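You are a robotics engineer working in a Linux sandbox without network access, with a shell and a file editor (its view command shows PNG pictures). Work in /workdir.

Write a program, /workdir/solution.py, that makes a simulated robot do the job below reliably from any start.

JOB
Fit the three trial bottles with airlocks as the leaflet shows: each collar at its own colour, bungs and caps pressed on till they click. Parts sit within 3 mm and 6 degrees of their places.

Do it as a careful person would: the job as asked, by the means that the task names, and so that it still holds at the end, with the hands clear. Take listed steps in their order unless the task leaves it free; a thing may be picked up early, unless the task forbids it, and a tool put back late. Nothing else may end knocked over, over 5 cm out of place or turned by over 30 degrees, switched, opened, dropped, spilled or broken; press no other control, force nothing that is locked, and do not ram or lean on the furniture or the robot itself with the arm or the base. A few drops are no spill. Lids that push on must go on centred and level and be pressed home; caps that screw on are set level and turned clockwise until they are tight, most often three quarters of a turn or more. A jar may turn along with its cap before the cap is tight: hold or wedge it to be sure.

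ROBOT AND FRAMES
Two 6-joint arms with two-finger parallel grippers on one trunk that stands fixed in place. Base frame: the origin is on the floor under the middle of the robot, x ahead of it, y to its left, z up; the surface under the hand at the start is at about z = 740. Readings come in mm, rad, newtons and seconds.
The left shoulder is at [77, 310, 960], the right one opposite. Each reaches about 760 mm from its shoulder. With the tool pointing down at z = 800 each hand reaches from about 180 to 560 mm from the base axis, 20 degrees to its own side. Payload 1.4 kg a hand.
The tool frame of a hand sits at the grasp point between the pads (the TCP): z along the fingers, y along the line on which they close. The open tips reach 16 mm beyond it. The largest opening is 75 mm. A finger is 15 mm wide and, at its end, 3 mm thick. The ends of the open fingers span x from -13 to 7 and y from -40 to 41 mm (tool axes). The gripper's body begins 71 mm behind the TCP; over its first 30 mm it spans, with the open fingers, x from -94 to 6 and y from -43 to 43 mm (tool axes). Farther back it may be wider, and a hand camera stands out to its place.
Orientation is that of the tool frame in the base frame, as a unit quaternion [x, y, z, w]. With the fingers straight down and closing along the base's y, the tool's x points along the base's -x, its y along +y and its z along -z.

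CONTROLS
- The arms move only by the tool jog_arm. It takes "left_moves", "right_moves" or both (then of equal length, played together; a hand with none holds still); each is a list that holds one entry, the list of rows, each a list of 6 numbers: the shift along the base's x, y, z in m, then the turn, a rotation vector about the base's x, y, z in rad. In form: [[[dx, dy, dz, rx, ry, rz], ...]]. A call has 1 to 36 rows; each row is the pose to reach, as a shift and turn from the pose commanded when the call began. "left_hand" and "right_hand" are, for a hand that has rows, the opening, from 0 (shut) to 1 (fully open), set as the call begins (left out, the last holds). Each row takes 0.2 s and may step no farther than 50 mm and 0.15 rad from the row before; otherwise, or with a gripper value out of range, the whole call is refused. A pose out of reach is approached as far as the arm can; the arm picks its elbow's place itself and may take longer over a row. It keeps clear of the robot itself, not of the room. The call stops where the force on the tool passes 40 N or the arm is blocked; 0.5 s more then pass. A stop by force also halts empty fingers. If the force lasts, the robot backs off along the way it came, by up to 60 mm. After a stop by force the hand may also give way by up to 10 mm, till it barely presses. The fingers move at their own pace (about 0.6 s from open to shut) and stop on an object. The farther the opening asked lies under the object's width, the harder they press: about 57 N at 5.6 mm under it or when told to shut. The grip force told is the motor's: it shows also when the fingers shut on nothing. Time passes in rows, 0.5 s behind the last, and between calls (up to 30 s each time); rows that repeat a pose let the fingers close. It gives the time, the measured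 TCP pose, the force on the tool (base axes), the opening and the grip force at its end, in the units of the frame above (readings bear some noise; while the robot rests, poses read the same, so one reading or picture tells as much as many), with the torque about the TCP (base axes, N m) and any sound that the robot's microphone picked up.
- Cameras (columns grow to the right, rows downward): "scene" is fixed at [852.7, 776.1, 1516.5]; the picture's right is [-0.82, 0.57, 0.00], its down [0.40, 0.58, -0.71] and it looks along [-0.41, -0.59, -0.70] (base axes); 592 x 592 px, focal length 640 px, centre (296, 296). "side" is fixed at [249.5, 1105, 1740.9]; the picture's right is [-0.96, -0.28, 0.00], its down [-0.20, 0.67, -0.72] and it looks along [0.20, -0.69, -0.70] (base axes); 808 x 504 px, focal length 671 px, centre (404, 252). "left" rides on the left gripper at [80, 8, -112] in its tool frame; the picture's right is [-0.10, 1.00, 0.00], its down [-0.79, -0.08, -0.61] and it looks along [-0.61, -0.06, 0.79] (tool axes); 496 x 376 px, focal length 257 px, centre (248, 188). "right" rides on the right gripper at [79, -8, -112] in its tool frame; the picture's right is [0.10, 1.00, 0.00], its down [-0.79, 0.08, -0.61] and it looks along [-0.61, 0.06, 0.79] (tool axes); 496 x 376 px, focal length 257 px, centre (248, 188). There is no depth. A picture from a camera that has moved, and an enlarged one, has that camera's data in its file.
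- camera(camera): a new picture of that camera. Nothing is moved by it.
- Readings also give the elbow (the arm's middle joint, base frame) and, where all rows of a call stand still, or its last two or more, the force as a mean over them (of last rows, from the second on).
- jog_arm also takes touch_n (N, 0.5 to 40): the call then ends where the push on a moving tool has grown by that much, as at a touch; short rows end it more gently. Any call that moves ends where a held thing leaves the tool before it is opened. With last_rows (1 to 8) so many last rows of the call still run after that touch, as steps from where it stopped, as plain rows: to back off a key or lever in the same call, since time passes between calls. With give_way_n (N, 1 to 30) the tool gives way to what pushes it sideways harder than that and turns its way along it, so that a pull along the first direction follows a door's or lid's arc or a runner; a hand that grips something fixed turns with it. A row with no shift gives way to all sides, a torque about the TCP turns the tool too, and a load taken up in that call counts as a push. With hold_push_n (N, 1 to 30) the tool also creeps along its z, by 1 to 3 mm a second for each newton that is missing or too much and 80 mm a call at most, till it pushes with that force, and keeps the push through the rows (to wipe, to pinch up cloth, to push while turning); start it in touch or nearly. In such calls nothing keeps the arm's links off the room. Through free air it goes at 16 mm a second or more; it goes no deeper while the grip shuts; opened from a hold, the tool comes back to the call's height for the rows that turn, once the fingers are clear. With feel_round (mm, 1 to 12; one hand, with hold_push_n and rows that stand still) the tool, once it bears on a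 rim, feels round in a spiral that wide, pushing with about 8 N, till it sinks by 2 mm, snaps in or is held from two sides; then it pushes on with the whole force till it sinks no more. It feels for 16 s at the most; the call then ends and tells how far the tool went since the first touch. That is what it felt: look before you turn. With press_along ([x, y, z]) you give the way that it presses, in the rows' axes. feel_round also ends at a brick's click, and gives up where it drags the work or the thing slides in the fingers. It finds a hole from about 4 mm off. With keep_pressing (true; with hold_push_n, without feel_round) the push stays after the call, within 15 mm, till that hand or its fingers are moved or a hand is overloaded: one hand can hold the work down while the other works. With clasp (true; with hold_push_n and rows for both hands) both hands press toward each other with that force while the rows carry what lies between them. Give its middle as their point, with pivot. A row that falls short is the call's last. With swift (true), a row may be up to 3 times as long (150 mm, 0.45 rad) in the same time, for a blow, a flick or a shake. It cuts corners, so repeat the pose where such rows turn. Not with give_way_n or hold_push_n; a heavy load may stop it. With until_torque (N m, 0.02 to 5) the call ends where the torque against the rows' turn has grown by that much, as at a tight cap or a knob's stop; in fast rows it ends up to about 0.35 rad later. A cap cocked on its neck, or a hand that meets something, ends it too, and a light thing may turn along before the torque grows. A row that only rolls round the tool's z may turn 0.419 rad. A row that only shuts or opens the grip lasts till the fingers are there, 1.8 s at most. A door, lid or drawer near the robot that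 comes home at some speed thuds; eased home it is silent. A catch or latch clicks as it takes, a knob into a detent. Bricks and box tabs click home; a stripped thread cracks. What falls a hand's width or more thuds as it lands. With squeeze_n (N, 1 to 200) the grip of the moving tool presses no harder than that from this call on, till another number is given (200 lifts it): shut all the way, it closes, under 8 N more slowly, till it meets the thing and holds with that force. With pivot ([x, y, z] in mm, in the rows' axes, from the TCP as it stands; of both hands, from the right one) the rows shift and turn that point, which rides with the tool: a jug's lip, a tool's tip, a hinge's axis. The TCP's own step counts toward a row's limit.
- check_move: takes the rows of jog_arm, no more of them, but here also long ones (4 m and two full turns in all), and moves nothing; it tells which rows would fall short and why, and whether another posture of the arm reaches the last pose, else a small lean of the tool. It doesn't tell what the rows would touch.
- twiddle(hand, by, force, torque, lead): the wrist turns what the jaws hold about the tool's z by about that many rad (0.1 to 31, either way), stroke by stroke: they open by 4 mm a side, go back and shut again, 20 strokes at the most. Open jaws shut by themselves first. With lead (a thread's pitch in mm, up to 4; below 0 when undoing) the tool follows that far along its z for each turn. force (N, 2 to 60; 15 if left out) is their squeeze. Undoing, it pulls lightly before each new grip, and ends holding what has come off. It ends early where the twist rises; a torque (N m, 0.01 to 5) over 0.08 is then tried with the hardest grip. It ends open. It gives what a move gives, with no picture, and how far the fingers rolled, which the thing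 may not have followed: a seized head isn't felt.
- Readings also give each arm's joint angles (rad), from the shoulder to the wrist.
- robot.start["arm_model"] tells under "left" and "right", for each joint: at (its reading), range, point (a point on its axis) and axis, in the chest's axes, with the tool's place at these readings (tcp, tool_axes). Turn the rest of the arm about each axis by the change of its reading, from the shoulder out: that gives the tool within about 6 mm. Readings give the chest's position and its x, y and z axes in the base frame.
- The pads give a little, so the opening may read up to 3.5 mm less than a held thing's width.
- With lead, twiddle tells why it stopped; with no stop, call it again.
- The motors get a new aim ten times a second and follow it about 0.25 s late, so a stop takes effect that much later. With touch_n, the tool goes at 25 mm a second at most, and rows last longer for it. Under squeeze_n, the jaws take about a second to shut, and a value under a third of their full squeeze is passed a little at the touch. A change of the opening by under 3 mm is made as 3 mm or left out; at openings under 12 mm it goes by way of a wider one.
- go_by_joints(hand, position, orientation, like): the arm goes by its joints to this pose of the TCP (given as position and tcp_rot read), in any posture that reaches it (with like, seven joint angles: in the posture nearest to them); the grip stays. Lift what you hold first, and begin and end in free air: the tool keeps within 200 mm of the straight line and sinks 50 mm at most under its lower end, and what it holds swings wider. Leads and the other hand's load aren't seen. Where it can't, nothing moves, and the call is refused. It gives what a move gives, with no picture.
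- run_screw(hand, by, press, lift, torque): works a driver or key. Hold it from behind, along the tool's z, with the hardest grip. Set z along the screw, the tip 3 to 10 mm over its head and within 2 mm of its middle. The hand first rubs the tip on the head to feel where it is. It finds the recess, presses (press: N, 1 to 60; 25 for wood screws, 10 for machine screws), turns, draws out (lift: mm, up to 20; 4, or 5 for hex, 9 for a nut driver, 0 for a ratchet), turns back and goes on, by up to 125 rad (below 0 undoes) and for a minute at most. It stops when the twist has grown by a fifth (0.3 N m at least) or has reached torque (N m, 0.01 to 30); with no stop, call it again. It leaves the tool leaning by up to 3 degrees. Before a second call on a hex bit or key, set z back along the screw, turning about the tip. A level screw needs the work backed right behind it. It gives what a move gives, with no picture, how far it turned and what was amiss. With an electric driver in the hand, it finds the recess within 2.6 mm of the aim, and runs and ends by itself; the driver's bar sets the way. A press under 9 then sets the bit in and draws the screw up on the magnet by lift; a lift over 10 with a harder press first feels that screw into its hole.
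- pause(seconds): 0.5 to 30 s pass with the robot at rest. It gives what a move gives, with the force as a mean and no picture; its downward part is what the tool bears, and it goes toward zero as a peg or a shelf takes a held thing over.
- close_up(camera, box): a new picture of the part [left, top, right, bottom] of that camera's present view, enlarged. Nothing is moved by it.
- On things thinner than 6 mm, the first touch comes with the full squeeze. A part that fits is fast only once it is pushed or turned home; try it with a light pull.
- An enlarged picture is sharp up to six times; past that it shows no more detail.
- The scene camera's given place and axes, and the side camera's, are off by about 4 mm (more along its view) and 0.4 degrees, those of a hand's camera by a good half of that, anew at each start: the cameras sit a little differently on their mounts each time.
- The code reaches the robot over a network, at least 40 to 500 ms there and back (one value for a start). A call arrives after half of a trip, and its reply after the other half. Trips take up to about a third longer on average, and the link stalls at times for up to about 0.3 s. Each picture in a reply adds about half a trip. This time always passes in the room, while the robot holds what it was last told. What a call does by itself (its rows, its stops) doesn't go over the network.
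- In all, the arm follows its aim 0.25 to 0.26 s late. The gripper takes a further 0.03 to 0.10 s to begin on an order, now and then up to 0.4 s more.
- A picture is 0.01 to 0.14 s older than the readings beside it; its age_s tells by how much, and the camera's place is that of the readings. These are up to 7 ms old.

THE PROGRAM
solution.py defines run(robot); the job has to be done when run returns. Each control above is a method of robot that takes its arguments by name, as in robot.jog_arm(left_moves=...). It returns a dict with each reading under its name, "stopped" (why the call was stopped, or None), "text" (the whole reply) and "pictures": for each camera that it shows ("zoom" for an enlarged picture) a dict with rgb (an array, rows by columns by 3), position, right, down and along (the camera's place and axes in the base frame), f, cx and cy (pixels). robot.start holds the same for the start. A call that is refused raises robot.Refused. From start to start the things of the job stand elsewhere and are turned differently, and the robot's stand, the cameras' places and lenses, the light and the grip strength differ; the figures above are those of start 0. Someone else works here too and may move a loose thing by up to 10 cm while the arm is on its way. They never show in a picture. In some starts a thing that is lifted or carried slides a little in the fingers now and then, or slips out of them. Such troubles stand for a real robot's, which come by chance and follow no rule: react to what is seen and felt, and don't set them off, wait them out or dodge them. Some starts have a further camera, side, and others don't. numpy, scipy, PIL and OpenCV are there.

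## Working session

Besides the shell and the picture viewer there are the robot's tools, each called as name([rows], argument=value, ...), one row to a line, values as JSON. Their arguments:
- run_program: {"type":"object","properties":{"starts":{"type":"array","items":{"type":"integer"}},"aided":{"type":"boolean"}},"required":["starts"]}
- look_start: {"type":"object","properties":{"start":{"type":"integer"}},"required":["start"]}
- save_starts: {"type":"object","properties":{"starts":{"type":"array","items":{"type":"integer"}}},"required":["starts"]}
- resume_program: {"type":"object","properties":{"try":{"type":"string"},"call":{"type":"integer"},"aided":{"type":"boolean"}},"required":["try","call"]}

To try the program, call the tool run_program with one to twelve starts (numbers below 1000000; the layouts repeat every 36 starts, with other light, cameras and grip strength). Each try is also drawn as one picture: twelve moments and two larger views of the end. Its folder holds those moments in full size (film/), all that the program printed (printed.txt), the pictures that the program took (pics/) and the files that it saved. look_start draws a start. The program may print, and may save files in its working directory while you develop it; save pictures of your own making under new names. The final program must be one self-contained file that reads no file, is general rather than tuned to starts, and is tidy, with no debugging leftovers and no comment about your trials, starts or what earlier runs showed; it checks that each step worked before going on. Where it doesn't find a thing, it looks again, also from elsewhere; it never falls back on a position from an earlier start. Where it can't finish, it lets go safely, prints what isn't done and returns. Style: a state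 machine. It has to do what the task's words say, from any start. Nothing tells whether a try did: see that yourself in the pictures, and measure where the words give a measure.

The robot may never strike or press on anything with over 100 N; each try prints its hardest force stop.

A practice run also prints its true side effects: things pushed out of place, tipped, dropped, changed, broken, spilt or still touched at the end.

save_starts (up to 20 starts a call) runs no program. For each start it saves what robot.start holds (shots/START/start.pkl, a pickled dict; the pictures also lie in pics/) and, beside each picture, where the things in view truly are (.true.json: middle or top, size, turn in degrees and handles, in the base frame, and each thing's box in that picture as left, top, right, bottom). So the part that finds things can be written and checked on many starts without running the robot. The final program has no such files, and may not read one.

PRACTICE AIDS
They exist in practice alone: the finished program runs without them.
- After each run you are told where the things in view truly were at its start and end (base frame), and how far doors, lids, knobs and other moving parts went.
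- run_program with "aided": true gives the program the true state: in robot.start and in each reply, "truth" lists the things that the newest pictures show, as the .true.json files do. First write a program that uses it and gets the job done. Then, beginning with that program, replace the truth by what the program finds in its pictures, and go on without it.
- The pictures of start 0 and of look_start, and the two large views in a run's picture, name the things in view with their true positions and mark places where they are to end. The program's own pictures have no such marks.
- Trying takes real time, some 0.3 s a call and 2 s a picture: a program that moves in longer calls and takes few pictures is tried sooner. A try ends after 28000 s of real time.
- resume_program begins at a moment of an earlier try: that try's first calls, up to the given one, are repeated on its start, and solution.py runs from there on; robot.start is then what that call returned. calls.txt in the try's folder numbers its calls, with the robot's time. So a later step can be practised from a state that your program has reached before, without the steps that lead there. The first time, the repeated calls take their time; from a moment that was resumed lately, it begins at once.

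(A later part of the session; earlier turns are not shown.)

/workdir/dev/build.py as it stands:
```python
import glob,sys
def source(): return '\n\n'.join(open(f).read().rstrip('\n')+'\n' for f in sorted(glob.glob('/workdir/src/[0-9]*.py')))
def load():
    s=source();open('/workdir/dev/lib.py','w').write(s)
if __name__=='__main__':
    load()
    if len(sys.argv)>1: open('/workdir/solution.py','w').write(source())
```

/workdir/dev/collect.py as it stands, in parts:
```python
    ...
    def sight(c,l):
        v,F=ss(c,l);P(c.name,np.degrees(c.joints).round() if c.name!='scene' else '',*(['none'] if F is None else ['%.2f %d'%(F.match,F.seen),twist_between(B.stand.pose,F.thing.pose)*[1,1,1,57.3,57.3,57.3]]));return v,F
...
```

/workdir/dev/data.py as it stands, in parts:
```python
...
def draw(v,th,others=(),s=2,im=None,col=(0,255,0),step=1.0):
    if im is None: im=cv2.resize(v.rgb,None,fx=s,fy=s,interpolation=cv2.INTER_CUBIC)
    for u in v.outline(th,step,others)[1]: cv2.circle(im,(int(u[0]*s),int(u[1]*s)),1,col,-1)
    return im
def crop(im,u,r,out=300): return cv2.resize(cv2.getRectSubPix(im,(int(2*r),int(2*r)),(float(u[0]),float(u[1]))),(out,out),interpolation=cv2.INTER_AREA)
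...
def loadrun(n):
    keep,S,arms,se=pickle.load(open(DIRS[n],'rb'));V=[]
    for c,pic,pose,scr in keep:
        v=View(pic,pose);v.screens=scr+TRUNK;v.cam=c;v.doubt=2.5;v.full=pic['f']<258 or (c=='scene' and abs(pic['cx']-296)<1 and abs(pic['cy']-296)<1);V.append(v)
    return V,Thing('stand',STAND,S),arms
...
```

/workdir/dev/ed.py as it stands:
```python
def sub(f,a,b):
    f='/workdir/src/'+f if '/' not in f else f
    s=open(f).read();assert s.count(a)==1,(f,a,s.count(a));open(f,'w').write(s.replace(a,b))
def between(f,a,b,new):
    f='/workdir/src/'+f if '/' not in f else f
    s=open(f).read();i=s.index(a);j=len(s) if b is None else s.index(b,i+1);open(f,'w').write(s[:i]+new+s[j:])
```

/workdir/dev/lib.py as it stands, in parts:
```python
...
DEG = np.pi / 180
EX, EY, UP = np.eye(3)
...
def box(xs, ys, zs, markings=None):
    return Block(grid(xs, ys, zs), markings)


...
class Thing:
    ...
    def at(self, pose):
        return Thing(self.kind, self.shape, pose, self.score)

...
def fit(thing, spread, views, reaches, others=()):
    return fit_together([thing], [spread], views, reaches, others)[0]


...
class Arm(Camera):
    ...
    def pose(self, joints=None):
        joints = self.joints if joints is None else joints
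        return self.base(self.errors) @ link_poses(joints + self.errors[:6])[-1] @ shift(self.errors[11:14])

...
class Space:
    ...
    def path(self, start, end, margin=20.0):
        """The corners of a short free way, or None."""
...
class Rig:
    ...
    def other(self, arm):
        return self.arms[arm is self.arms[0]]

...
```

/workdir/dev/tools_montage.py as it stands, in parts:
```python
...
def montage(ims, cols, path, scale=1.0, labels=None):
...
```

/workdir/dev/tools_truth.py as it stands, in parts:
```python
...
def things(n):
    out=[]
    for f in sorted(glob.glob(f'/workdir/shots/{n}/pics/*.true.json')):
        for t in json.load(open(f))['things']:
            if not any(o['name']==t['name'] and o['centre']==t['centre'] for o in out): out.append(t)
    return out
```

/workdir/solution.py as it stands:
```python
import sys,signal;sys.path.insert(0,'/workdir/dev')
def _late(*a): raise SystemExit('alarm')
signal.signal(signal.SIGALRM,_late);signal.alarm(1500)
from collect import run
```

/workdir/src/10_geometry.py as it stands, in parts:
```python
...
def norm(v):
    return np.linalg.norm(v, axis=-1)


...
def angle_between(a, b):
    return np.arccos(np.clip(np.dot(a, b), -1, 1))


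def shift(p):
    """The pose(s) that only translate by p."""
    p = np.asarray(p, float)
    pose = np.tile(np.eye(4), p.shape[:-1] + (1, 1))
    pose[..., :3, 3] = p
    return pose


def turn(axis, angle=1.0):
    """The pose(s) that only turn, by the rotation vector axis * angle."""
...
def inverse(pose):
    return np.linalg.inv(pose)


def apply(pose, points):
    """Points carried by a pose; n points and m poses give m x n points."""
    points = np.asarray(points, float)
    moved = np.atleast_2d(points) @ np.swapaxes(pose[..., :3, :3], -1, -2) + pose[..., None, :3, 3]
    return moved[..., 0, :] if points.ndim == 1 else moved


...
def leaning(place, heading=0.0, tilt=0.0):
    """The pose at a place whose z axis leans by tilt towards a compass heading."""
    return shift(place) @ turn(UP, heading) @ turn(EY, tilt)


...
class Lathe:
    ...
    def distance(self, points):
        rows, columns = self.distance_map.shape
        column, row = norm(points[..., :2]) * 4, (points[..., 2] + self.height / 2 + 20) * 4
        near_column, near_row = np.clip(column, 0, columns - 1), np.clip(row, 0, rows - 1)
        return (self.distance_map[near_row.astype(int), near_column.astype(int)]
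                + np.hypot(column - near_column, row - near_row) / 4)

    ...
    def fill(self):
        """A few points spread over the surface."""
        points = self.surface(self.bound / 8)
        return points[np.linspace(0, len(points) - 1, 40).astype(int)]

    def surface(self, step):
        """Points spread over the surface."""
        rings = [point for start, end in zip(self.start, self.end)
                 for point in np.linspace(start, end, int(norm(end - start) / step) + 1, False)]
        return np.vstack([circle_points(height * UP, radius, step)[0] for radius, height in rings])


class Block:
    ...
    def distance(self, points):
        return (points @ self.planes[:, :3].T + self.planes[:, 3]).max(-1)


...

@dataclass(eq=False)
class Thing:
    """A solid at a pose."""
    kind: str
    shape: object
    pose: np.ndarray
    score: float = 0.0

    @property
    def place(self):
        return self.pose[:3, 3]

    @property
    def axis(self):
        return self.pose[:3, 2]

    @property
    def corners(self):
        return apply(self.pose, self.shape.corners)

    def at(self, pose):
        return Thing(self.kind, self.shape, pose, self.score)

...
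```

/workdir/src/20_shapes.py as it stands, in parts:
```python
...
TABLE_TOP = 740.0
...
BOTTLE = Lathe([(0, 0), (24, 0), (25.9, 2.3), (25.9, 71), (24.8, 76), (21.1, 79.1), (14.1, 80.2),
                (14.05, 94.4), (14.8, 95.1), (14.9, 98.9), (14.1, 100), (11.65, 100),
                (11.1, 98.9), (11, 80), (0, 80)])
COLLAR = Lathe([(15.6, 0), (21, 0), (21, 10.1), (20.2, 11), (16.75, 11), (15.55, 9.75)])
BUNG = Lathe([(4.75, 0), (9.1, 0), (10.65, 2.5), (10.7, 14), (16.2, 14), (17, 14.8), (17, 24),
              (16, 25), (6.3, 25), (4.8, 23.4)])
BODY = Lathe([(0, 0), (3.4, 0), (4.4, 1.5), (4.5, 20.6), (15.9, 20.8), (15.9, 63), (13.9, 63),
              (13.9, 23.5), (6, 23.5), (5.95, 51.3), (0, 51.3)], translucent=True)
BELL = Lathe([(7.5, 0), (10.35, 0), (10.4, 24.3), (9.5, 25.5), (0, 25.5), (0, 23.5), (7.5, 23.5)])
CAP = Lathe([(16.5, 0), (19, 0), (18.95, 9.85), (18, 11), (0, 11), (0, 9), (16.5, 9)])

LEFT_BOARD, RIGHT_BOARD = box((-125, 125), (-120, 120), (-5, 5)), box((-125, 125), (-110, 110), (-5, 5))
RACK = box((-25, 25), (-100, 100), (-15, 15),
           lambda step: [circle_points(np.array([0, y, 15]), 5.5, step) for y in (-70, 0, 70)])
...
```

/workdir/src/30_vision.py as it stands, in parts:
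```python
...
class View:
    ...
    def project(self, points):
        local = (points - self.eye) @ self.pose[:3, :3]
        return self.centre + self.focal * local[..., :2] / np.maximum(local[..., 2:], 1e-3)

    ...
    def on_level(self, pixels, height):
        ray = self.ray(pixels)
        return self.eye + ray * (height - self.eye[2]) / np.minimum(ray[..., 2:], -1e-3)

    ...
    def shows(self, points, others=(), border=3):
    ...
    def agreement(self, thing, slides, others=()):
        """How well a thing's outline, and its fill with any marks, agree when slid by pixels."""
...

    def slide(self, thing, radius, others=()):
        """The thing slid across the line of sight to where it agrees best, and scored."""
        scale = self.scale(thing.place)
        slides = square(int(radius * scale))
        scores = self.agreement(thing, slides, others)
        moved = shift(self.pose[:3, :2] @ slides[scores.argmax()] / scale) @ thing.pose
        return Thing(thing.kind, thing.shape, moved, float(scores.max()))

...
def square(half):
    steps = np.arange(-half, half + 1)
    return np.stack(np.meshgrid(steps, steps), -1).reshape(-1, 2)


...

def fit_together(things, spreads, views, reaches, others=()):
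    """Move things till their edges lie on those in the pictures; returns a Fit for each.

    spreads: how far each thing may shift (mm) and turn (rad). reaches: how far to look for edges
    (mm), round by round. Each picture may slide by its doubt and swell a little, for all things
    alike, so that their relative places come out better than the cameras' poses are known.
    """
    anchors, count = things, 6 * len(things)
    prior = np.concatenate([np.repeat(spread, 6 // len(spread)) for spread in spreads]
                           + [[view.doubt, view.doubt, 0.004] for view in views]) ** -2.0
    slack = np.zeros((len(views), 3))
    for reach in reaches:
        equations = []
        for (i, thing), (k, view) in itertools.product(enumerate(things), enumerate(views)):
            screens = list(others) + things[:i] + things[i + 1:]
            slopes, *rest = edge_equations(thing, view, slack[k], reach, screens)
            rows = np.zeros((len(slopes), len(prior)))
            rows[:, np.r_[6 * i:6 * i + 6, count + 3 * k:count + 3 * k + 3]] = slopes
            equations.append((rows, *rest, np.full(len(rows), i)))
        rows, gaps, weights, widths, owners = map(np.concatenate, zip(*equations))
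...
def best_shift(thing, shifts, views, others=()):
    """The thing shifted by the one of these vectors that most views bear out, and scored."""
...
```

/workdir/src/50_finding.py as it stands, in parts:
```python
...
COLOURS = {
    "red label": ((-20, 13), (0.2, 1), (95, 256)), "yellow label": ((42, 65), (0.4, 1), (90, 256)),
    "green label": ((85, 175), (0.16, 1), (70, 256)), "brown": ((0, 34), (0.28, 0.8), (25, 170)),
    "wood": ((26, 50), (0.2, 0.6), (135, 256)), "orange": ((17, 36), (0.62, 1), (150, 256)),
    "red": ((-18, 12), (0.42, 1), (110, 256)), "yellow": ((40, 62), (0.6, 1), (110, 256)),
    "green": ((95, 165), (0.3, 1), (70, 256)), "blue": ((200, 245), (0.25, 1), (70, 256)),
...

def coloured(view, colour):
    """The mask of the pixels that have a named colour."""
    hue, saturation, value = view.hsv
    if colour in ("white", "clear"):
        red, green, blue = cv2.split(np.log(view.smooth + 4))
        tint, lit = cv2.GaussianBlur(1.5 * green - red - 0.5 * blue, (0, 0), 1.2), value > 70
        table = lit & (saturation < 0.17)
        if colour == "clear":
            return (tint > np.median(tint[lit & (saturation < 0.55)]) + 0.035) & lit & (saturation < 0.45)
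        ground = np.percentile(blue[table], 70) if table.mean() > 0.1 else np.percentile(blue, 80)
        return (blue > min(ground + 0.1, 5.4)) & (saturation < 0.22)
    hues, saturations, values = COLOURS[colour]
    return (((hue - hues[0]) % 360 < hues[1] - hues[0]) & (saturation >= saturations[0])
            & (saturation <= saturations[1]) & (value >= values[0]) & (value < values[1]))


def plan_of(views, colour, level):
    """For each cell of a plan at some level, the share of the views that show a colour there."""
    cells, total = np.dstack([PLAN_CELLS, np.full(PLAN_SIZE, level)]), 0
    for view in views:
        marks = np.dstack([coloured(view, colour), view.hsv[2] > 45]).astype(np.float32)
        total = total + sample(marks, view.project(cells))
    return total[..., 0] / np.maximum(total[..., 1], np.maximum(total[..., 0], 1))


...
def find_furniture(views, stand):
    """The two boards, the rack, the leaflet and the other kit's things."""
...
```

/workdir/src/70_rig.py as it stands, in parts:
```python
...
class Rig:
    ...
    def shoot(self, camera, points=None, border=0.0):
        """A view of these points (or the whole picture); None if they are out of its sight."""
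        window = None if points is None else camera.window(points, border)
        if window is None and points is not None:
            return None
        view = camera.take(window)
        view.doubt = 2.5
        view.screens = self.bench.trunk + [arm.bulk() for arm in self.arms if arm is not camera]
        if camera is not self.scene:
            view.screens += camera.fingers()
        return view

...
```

View /workdir/tmp/a.png

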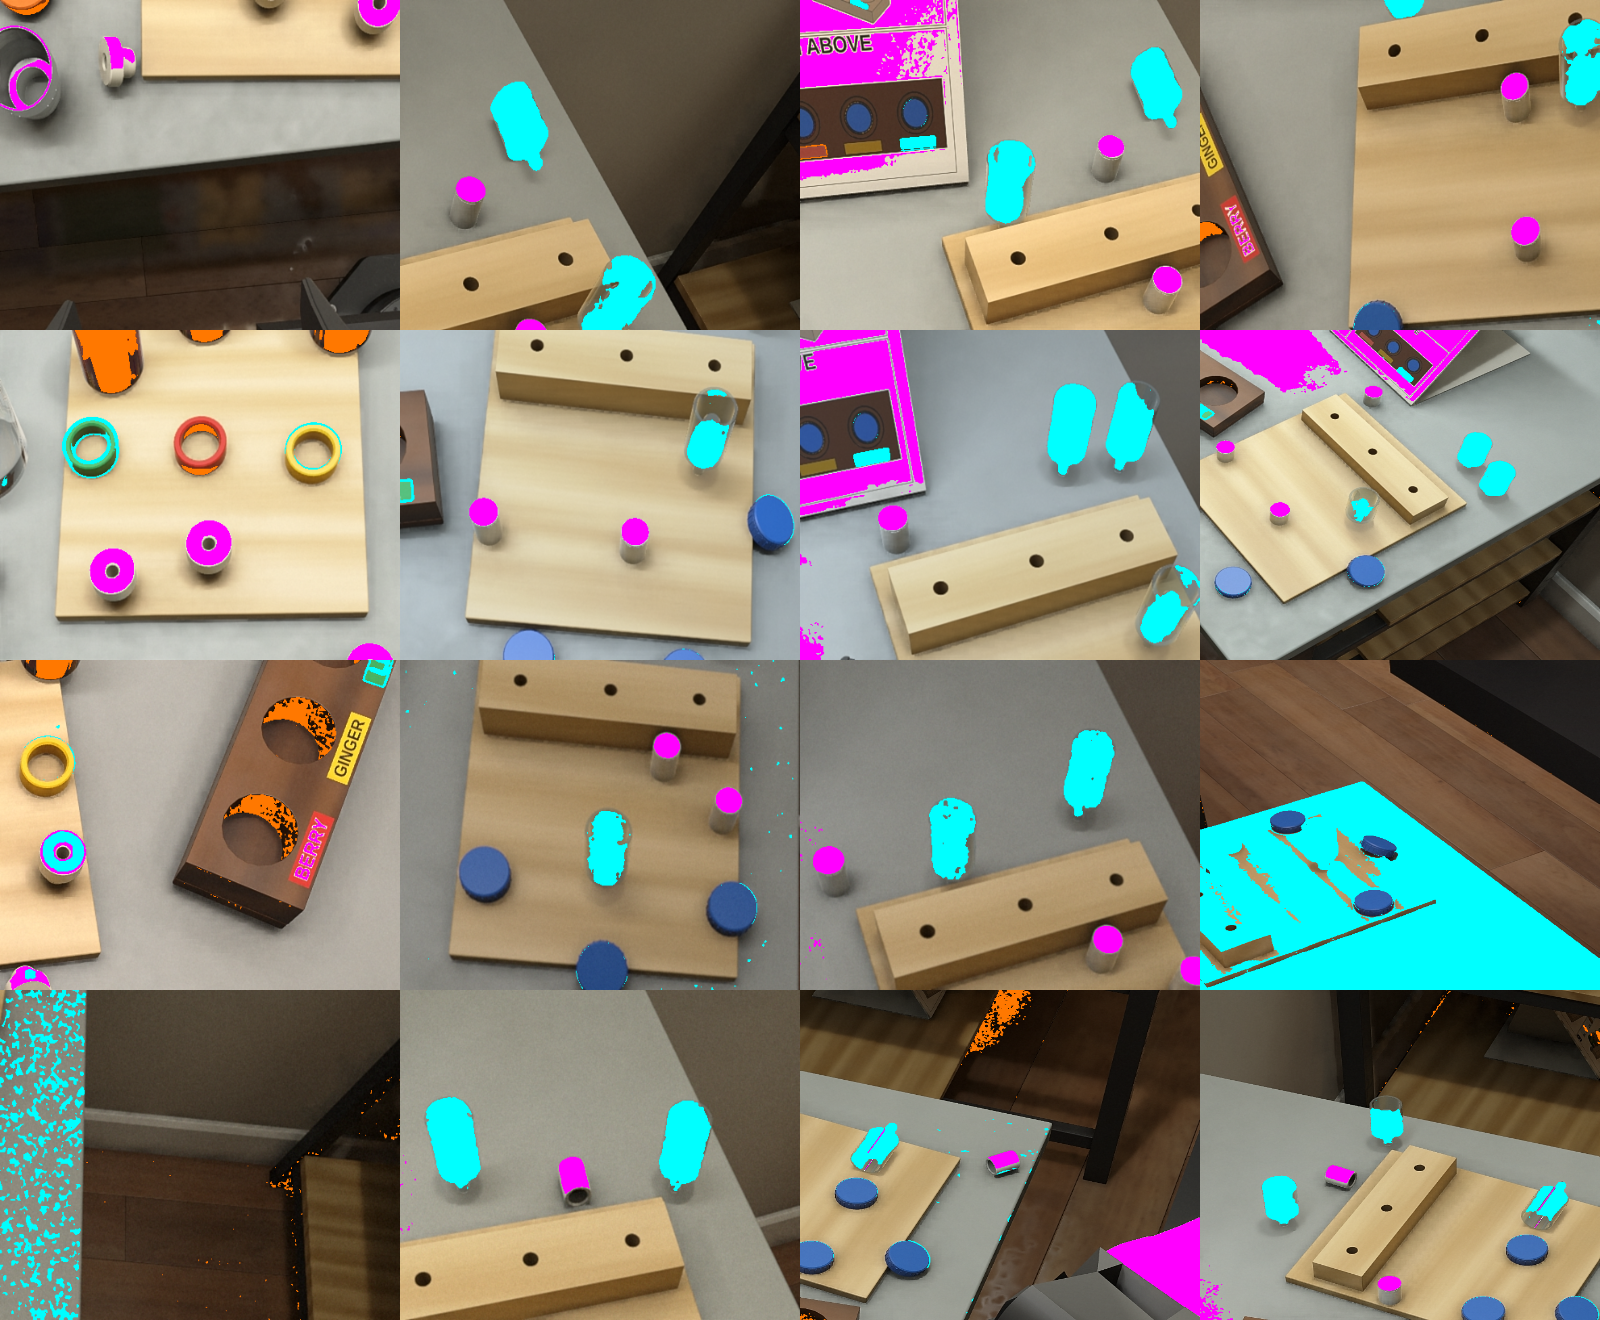

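```bash
cd /workdir/dev; python3 - <<'E'
from ed import *
between('50_finding.py','def coloured(','def plan_of','''def standing_out(view, image, table, steps):
    """By how much an image exceeds both its surroundings and its level on the bare table."""
    level = np.median(image[table]) if table.any() else np.median(image)
    width = 2 * int(np.clip(42 * view.scale(view.on_level(view.size / 2, TABLE_TOP)), 20, 120)) + 1
    around = cv2.medianBlur(np.clip((image - level) * steps, 0, 255).astype(np.uint8), width)
    return image - level - around / steps


def coloured(view, colour):
    """The mask of the pixels that have a named colour."""
    hue, saturation, value = view.hsv
    if colour in COLOURS:
        hues, saturations, values = COLOURS[colour]
        return (((hue - hues[0]) % 360 < hues[1] - hues[0]) & (saturation >= saturations[0])
                & (saturation <= saturations[1]) & (value >= values[0]) & (value < values[1]))
    red, green, blue = cv2.split(np.log(view.smooth + 4))
    table = (value > 90) & (saturation < 0.17)
    if colour == "white":
        return (standing_out(view, blue, table, 250) > 0.1) & (saturation < 0.22)
    tint = cv2.GaussianBlur(1.5 * green - red - 0.5 * blue, (0, 0), 1.2)
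    return (standing_out(view, tint, table, 1000) > 0.03) & (value > 70) & (saturation < 0.45)


''')
open('/workdir/src/50_finding.py','a').write('''

def resting(kind, place, heading, tilt):
    """A part with its lowest point on the level of a place."""
    thing = Thing(kind, PARTS[kind].shape, leaning(place, heading, tilt))
    radius, height = thing.shape.start.T
    return thing.at(shift(max(radius * np.sin(tilt) - height * np.cos(tilt)) * UP) @ thing.pose)


def flipped(thing):
    return thing.at(thing.pose @ turn(EX, np.pi))


def close_views(views, thing, radius, scale, count=5):
    """The sharpest views that show a thing, cut down to its surroundings."""
    showing = [view for view in views if view.shows(apply(thing.pose, thing.shape.fill[::5])).mean() > 0.4]
    showing.sort(key=lambda view: -view.scale(thing.place))
    return [view.around(thing.place, thing.shape.bound + radius, scale) for view in showing[:count]]


def recognise(kind, view, marks, pixel, views, others):
    """The best Fit of a part of this kind to the marked blob round a pixel of one view."""
    part, guesses = PARTS[kind], []
    bound, middle = part.shape.bound, view.on_level(pixel, TABLE_TOP + 5 + part.shape.height / 2)
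    scale = 24 / bound
    coarse = view.around(middle, 1.8 * bound, scale, marks)
    for tilt in np.array(part.tilts) * DEG:
        for heading in np.linspace(0, 2 * np.pi, int(20 * np.sin(tilt) + 1.5), endpoint=False):
            guess = resting(kind, (TABLE_TOP + 5) * UP, heading, tilt)
            guess.pose[:3, 3] = view.on_level(pixel, guess.place[2])
            guesses.append(coarse.slide(guess, 0.55 * bound + 3, others))
    guesses.sort(key=lambda guess: -guess.score)
    guesses = guesses[:7] + [guess for guess in guesses[7:] if guess.axis[2] > 0.999]
    coarse = close_views(views, guesses[0], 45, scale)
    towards = (view.eye - middle) / (view.eye - middle)[2]
    guesses = sorted((best_shift(guess, np.arange(-12, 36, 1.2 / scale)[:, None] * towards, coarse, others)
                      for guess in guesses), key=lambda guess: -guess.score)
    return refine(guesses[:3], views, others)


def refine(guesses, views, others):
    """The best Fit from these guesses, also trying it the other way up."""
    shape = guesses[0].shape
    near = close_views(views, guesses[0], 25, 70 / shape.bound)
    reaches = np.array([3, 2.5, 2, 1.5, 1, 0.7]) * max(shape.bound / 30, 0.8)
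    best = max((fit(guess, (5, 12 * DEG), near, reaches, others) for guess in guesses), key=merit)
    if best.thing.axis[2] < 0.8:
        best = max(best, fit(flipped(best.thing), (5, 12 * DEG), near, reaches, others), key=merit)
    best.thing.score = merit(best)
    return best


def merit(seen):
    """A fit's match, less for few edges, and for a part that is sunk in the table."""
    lowest = apply(seen.thing.pose, seen.thing.shape.surface(8))[:, 2].min()
    return (seen.match * seen.seen / (seen.seen + seen.thing.shape.bound)
            - 0.02 * max(TABLE_TOP - 6 - lowest, 0))


def erase(marks, view, thing, border=4):
    """Unmark the pixels that a thing covers."""
    if ((thing.corners - view.eye) @ view.pose[:3, 2]).min() > 20:
        hull = cv2.convexHull(np.int32(view.project(thing.corners)))
        cv2.fillConvexPoly(marks, hull, 0)
        cv2.polylines(marks, [hull], True, 0, int(2 * border * view.scale(thing.place)) + 1)


def likeliest_blob(views, marks, part, bounds):
    """The marked blob that is most like a whole part: its view's number, middle and pixels."""
    best, likeness = None, 0.1
    for k, view in enumerate(views):
        _, labels, stats, middles = cv2.connectedComponentsWithStats(marks[k])
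        for i in np.flatnonzero(stats[1:, 4] > 25) + 1:
            place, (left, top, width, height, area) = view.on_level(middles[i], TABLE_TOP + 20), stats[i]
            share = area / view.scale(place) ** 2 / part.area
            whole = min(left, top, *(view.size - [left + width, top + height])) > 0
            rank = min(share, 1, 9 / share ** 2) * min(view.scale(place), 1.5) * (1 if whole else 0.5)
            if rank > likeness and (place[:2] > bounds[0]).all() and (place[:2] < bounds[1]).all():
                best, likeness = (k, middles[i], labels == i), rank
    return best


def find_parts(wanted, views, known, bounds):
    """Parts of the wanted kinds (a list, with repeats) that the known things don't account for."""
    found = []
    for colour in dict.fromkeys(part.colour for kind, part in PARTS.items() if kind in wanted):
        kinds = [kind for kind in wanted if PARTS[kind].colour == colour]
        marks = [cv2.morphologyEx(coloured(view, colour).astype(np.uint8), cv2.MORPH_OPEN, np.ones((2, 2)))
                 for view in views]
        for (view, mask), thing in itertools.product(zip(views, marks), known + found):
            if thing.kind not in ("board", "rack") and (colour != "amber" or thing.kind in ("stand", "bottle")):
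                erase(mask, view, thing)
        doubtful = []
        for _ in range(4 * len(kinds) + 3):
            blob = likeliest_blob(views, marks, PARTS[kinds[0]], bounds) if kinds else None
            if blob is None:
                break
            k, pixel, pixels = blob
            others = [thing for thing in known + found if thing.kind != "kit"]
            thing = max((recognise(kind, views[k], marks[k], pixel, views, others).thing
                         for kind in dict.fromkeys(kinds)), key=lambda thing: thing.score)
            if thing.score > PARTS[thing.kind].sure:
                found.append(thing)
                kinds.remove(thing.kind)
                for view, mask in zip(views, marks):
                    erase(mask, view, thing)
            else:
                doubtful.append(thing)
            if thing not in found or marks[k][pixels].mean() > 0.7:
                marks[k][pixels] = 0
        for thing in sorted(doubtful, key=lambda thing: -thing.score):
            if thing.kind in kinds and all(other.distance(thing.place) > 8 for other in found):
                found.append(thing)
                kinds.remove(thing.kind)
    return found
''')
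sub('20_shapes.py','''
LEFT_BOARD,''','''

@dataclass
class Part:
    """A kind of part: its looks, the tilts (degrees) at which it may rest, and a sure match."""
    shape: Lathe
    colour: str
    area: float
    tilts: tuple
    sure: float


PARTS = {"bottle": Part(BOTTLE, "amber", 2500, (0, 72, 92), 0.4),
         "red collar": Part(COLLAR, "red", 600, (0, 25), 0.4),
         "yellow collar": Part(COLLAR, "yellow", 600, (0, 25), 0.4),
         "green collar": Part(COLLAR, "green", 600, (0, 25), 0.4),
         "cap": Part(CAP, "blue", 1000, (0, 25, 180), 0.4),
         "body": Part(BODY, "clear", 1100, (0, 65, 90, 180), 0.3),
         "bung": Part(BUNG, "white", 300, (0, 62, 90, 180), 0.4),
         "bell": Part(BELL, "white", 300, (0, 90, 180), 0.4)}

LEFT_BOARD,''')
E
python3 build.py; cat > t_parts.py <<'E'
from data import *
import time,lib
ALL=['bottle']*3+['red collar','yellow collar','green collar']+['cap','body','bung','bell']*3
def furniture(n,V,S):
    f=f'/workdir/tmp/furn{n}.pkl'
    if not os.path.exists(f): pickle.dump(find_furniture(V,S),open(f,'wb'))
    return pickle.load(open(f,'rb'))
def truth(n,S):
    T=things(n);d=S.place-[t for t in T if 'stand' in t['name']][0]['centre']
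    return [(t['name'].replace('amber ','').replace('airlock ',''),np.array(t['centre'])+d,t['tilt']) for t in T if 'stand' not in t['name']]
if __name__=='__main__':
  ims=[];lab=[]
  for n in map(int,sys.argv[1:]):
    V,S,_=loadrun(n);F=furniture(n,V,S);t=time.process_time();cnt=[0];rc=lib.recognise
    def r(*a): cnt[0]+=1;return rc(*a)
    lib.recognise=r;P=find_parts(ALL,V,F+[S],([150,-420],[800,F[5].place[1]+60]));lib.recognise=rc;T=truth(n,S)
    print(n,'%.1fs'%(time.process_time()-t),cnt,len(P));o=[]
    pickle.dump(P,open(f'/workdir/tmp/parts{n}.pkl','wb'))
    for p in P:
        c=[t for t in T if t[0]==p.kind and norm(t[1]-p.place)<20];tl=angle_between(p.axis,UP)/DEG
        bad=c and (norm(c[0][1]-p.place)>6.5 or abs(tl-c[0][2])>7)
        o.append('%s %.2f'%(p.kind[:4],p.score)+(' ?%s %d'%(p.place.round(),tl) if not c else ' !%s %d/%d'%((p.place-c[0][1]).round(),tl,c[0][2]) if bad else ''))
        if bad or p.score<PARTS[p.kind].sure:
            v=(close_views(V,p,30,9)+[V[-1]])[0];ims.append(crop(draw(v,p),v.project(p.place)*2,p.shape.bound*v.scale(p.place)*3,200));lab.append('%d %s'%(n,p.kind))
    print('  ','; '.join(o));m=[t for t in T if not any(p.kind==t[0] and norm(t[1]-p.place)<20 for p in P)]
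    if m: print('   MISSED',m)
  if ims: montage(ims,6,'/workdir/tmp/a%s.png'%sys.argv[1],1,lab)
E
export OMP_NUM_THREADS=1 OPENBLAS_NUM_THREADS=1; (timeout 500 python3 t_parts.py 0 7 12 > ../tmp/o1 2>&1 &  timeout 500 python3 t_parts.py 21 27 33 > ../tmp/o2 2>&1; wait); cat ../tmp/o1 ../tmp/o2
```

```text
Traceback (most recent call last):
  File "/workdir/dev/t_parts.py", line 14, in <module>
    V,S,_=loadrun(n);F=furniture(n,V,S);t=time.process_time();cnt=[0];rc=lib.recognise
                       ~~~~~~~~~^^^^^^^
  File "/workdir/dev/t_parts.py", line 6, in furniture
    if not os.path.exists(f): pickle.dump(find_furniture(V,S),open(f,'wb'))
                              ~~~~~~~~~~~^^^^^^^^^^^^^^^^^^^^^^^^^^^^^^^^^^
_pickle.PicklingError: Can't pickle <function <lambda> at 0x7fadebc4afc0>: attribute lookup <lambda> on lib failed
Traceback (most recent call last):
  File "/workdir/dev/t_parts.py", line 14, in <module>
    V,S,_=loadrun(n);F=furniture(n,V,S);t=time.process_time();cnt=[0];rc=lib.recognise
                       ~~~~~~~~~^^^^^^^
  File "/workdir/dev/t_parts.py", line 6, in furniture
    if not os.path.exists(f): pickle.dump(find_furniture(V,S),open(f,'wb'))
                              ~~~~~~~~~~~^^^^^^^^^^^^^^^^^^^^^^^^^^^^^^^^^^
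_pickle.PicklingError: Can't pickle <function <lambda> at 0x7fcc7c55afc0>: attribute lookup <lambda> on lib failed
```

```bash
cd /workdir/dev; rm ../tmp/furn*.pkl; python3 - <<'E'
from ed import *
between('20_shapes.py','RACK = box','RACK_ON_BOARD','RACK = box((-25, 25), (-100, 100), (-15, 15))\n')
E
python3 build.py;export OMP_NUM_THREADS=1 OPENBLAS_NUM_THREADS=1; (timeout 500 python3 t_parts.py 0 7 12 > ../tmp/o1 2>&1 &  timeout 500 python3 t_parts.py 21 27 33 > ../tmp/o2 2>&1; wait); cat ../tmp/o1 ../tmp/o2
```

```text
0 22.7s [23] 18
   bott 0.58; bott 0.59; bott 0.55; red  0.47; yell 0.46; gree 0.47; cap 0.63 ?[ 429. -210.  755.] 1; cap 0.69; cap 0.54 ?[ 376. -113.  753.] 28; body 0.36 ![ 2. -5. -4.] 1/0; body 0.33; body 0.35; bung 0.47; bung 0.44 ?[458. 370. 756.] 1; bell 0.63; bell 0.71; bell 0.62; bung 0.54
7 24.9s [25] 18
   bott 0.52 ![ 3.  5. -5.] 0/0; bott 0.52 ![ 4.  5. -6.] 0/0; bott 0.53 ![ 4.  6. -5.] 0/0; red  0.61; yell 0.65; gree 0.63; cap 0.69; cap 0.64 ?[ 482. -242.  754.] 18; cap 0.65 ?[ 358. -178.  748.] 1; body 0.39 ![ 8. -1. -3.] 1/0; body 0.41 ![ 8.  0. -3.] 2/0; body 0.44 ![ 7.  0. -4.] 0/0; bung 0.58; bung 0.55; bell 0.64; bell 0.70; bung 0.60 ?[345. 356. 749.] 0; bell 0.66
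12 34.6s [34] 18
   bott 0.52 ![ 8.  5. -5.] 0/0; bott 0.53 ![10.  3. -4.] 1/0; bott 0.44 ![15.  6. -3.] 0/0; red  0.43 ![ 4.  3. -8.] 0/0; yell 0.56; gree 0.46 ![ 5.  4. -8.] 0/0; cap 0.44 ?[ 461. -163.  749.] 3; cap 0.73 ?[340. -37. 752.] 0; cap 0.53; body 0.31 ![  2.   6. -12.] 0/0; body 0.36 ![-3. -4.  5.] 90/90; body 0.34 ?[ 586. -103.  758.] 98; bell 0.50; bung 0.44; bung 0.60 ?[340. 423. 749.] 0; bell 0.64; bell 0.57; bung 0.56
   MISSED [('body', array([539.29, -48.11, 781.  ]), 0)]
21 21.9s [23] 18
   bott 0.54; bott 0.57; bott 0.56; red  0.48; yell 0.53; gree 0.56; cap 0.66; cap 0.71 ?[ 330. -168.  745.] 0; cap 0.71 ?[ 335. -231.  751.] 1; body 0.33; body 0.43 ![ 4. -6. -6.] 0/0; body 0.39 ![ 2. -6. -4.] 3/0; bung 0.62 ?[377. 317. 767.] 0; bung 0.63; bell 0.63; bell 0.66; bung 0.50; bell 0.70
27 32.2s [32] 18
   bott 0.52; bott 0.55; bott 0.50; red  0.45 ![-3.  7. -0.] 0/0; yell 0.47; gree 0.49 ![-5.  6.  2.] 0/0; cap 0.69 ?[440. -43. 758.] 1; cap 0.69; cap 0.56 ?[370.  26. 754.] 18; body 0.39 ![ 6. -4. -2.] 1/0; body 0.37; body 0.32; bung 0.59; bell 0.61; bell 0.52; bell 0.65; bung 0.47 ?[418. 393. 765.] 0; bung 0.50
33 61.5s [56] 18
   bott 0.53; bott 0.42 ![-2.  6. -0.] 90/90; bott 0.31 ![-10.  10.   1.] 67/62; red  0.53; yell 0.53; gree 0.45; cap 0.72; cap 0.51 ?[ 330. -194.  752.] 23; cap 0.75 ?[ 319. -119.  760.] 1; body 0.34; body 0.33; body 0.31; bell 0.44; bell 0.47 ![5. 3. 3.] 1/0; bell 0.60; bung 0.53 ?[198. 354. 746.] 3; bung 0.41; bung 0.59
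```

```bash
cd /workdir/dev; python3 - <<'E'
from ed import *
sub('30_vision.py','''    slack = np.zeros((len(views), 3))
''','''    slack = np.array([first_slack(things, view, others) for view in views]).reshape(-1, 3)
''')
sub('30_vision.py','''def fit_together(''','''def first_slack(things, view, others):
    """The slide (mm) within a view's doubt that best lays the things on their edges; no swell."""
    if view.doubt < 1.5:
        return np.zeros(3)
    bound = max(norm(thing.place - things[0].place) + thing.shape.bound for thing in things)
    coarse = view.around(things[0].place, bound + 2 * view.doubt, np.clip(40 / things[0].shape.bound, 0.6, 1.6))
    scale = coarse.scale(things[0].place)
    slides = square(int(2 * view.doubt * scale))
    scores = np.mean([coarse.agreement(thing, slides, others) for thing in things], axis=0)
    return np.r_[slides[np.argmax(scores - 0.02 * (norm(slides) / scale / view.doubt) ** 2)] / scale, 0]


def fit_together(''')
sub('30_vision.py','''    def slide(self''','''    def slide(self''')
sub('50_finding.py','''    best.thing.score = merit(best)
    return best
''','''    thing = best.thing
    if thing.axis[2] > np.cos(3 * DEG):
        thing = thing.at(shift(thing.place))
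    if abs(hovering(thing, others)) < 15:
        thing = thing.at(shift(-hovering(thing, others) * UP) @ thing.pose)
    best = fit(thing, (6, 6, 0.3, 2 * DEG, 2 * DEG, 2 * DEG), near, reaches[2:], others)
    best.thing.score = merit(best) - 0.01 * abs(hovering(best.thing, others))
    return best


def hovering(thing, others):
    """How far a part would have to sink to rest on the table, a board or the rack."""
    points = apply(thing.pose, thing.shape.surface(5))
    levels = np.full(len(points), TABLE_TOP)
    for support in others:
        if support.kind in ("board", "rack"):
            local = apply(inverse(support.pose), points)
            above = (abs(local[:, :2]) < support.shape.corners.max(0)[:2] - 3).all(1)
            top = support.corners[:, 2].max()
            levels = np.where(above & (thing.place[2] > top - 5), np.maximum(levels, top), levels)
    return (points[:, 2] - levels).min()
''')
between('50_finding.py','def merit(','def erase','''def merit(seen):
    """A fit's match, less where few edges were in sight."""
    return seen.match * seen.seen / (seen.seen + seen.thing.shape.bound)


''')
sub('50_finding.py','''    reaches = np.array([3, 2.5, 2, 1.5, 1, 0.7])''','''    reaches = np.array([3, 2.2, 1.6, 1.2, 0.8])''')
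sub('70_rig.py','view.doubt = 2.5','view.doubt = 3.0 if camera is self.scene else 4.5')
E
sed -i "s/v.doubt=2.5;/v.doubt=3.0 if c=='scene' else 4.5;/" data.py; rm ../tmp/furn*.pkl
python3 build.py;export OMP_NUM_THREADS=1 OPENBLAS_NUM_THREADS=1; (timeout 500 python3 t_parts.py 0 7 12 > ../tmp/o1 2>&1 &  timeout 500 python3 t_parts.py 21 27 33 > ../tmp/o2 2>&1; wait); cat ../tmp/o1 ../tmp/o2
```

```text
0 27.2s [23] 18
   bott 0.59; bott 0.59; bott 0.57; red  0.69; yell 0.68; gree 0.71; cap 0.65 ?[ 429. -211.  755.] 1; cap 0.69; cap 0.54 ?[ 376. -113.  754.] 27; body 0.35; body 0.34; body 0.34; bung 0.47; bung 0.59 ?[453. 368. 762.] 0; bell 0.64; bell 0.69; bell 0.62; bung 0.53
7 29.9s [25] 18
   bott 0.52; bott 0.55; bott 0.54; red  0.65; yell 0.66; gree 0.69; cap 0.70; cap 0.63 ?[ 482. -242.  751.] 18; cap 0.64 ?[ 358. -178.  746.] 1; body 0.37; body 0.39; body 0.40; bung 0.60; bung 0.56; bell 0.64; bell 0.69; bung 0.61 ?[345. 354. 752.] 0; bell 0.66
12 26.1s [23] 18
   bott 0.55 ![ 6.  3. -1.] 0/0; bott 0.54 ![ 8.  1. -1.] 0/0; bott 0.48 ![11.  1. -1.] 0/0; red  0.60; yell 0.67; gree 0.62; cap 0.70 ?[ 466. -158.  745.] 0; cap 0.69 ?[342. -34. 746.] 0; cap 0.74; body 0.36; body 0.32; body 0.34; bung 0.62; bell 0.59; bung 0.62; bung 0.60 ?[340. 420. 752.] 0; bell 0.65; bell 0.59 ![-3. -5.  9.] 3/0
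21 26.2s [23] 18
   bott 0.53; bott 0.56; bott 0.58; red  0.66; yell 0.64; gree 0.64; cap 0.66; cap 0.71 ?[ 329. -169.  745.] 0; cap 0.70 ?[ 337. -233.  746.] 0; body 0.33; body 0.39; body 0.31; bung 0.61 ?[378. 315. 763.] 0; bung 0.62; bell 0.63; bell 0.65; bung 0.50; bell 0.70
27 23.8s [21] 18
   bott 0.53; bott 0.57; bott 0.49; red  0.63; yell 0.44; gree 0.64; cap 0.67 ?[440. -43. 755.] 0; cap 0.68; cap 0.55 ?[371.  25. 751.] 19; body 0.37; body 0.35; body 0.32; bung 0.59; bung 0.60 ?[418. 392. 762.] 0; bung 0.61; bell 0.65; bell 0.52; bell 0.64
33 48.7s [39] 18
   bott 0.57; bott 0.43; bott 0.33 ![-8.  8. -3.] 66/62; red  0.68; yell 0.67; gree 0.63; cap 0.68; cap 0.69 ?[ 329. -191.  753.] 23; cap 0.67 ?[ 318. -117.  755.] 1; body 0.38; body 0.34; body 0.36; bung 0.59; bell 0.68; bell 0.67; bell 0.61; bung 0.61 ?[201. 347. 753.] 2; bung 0.41
```

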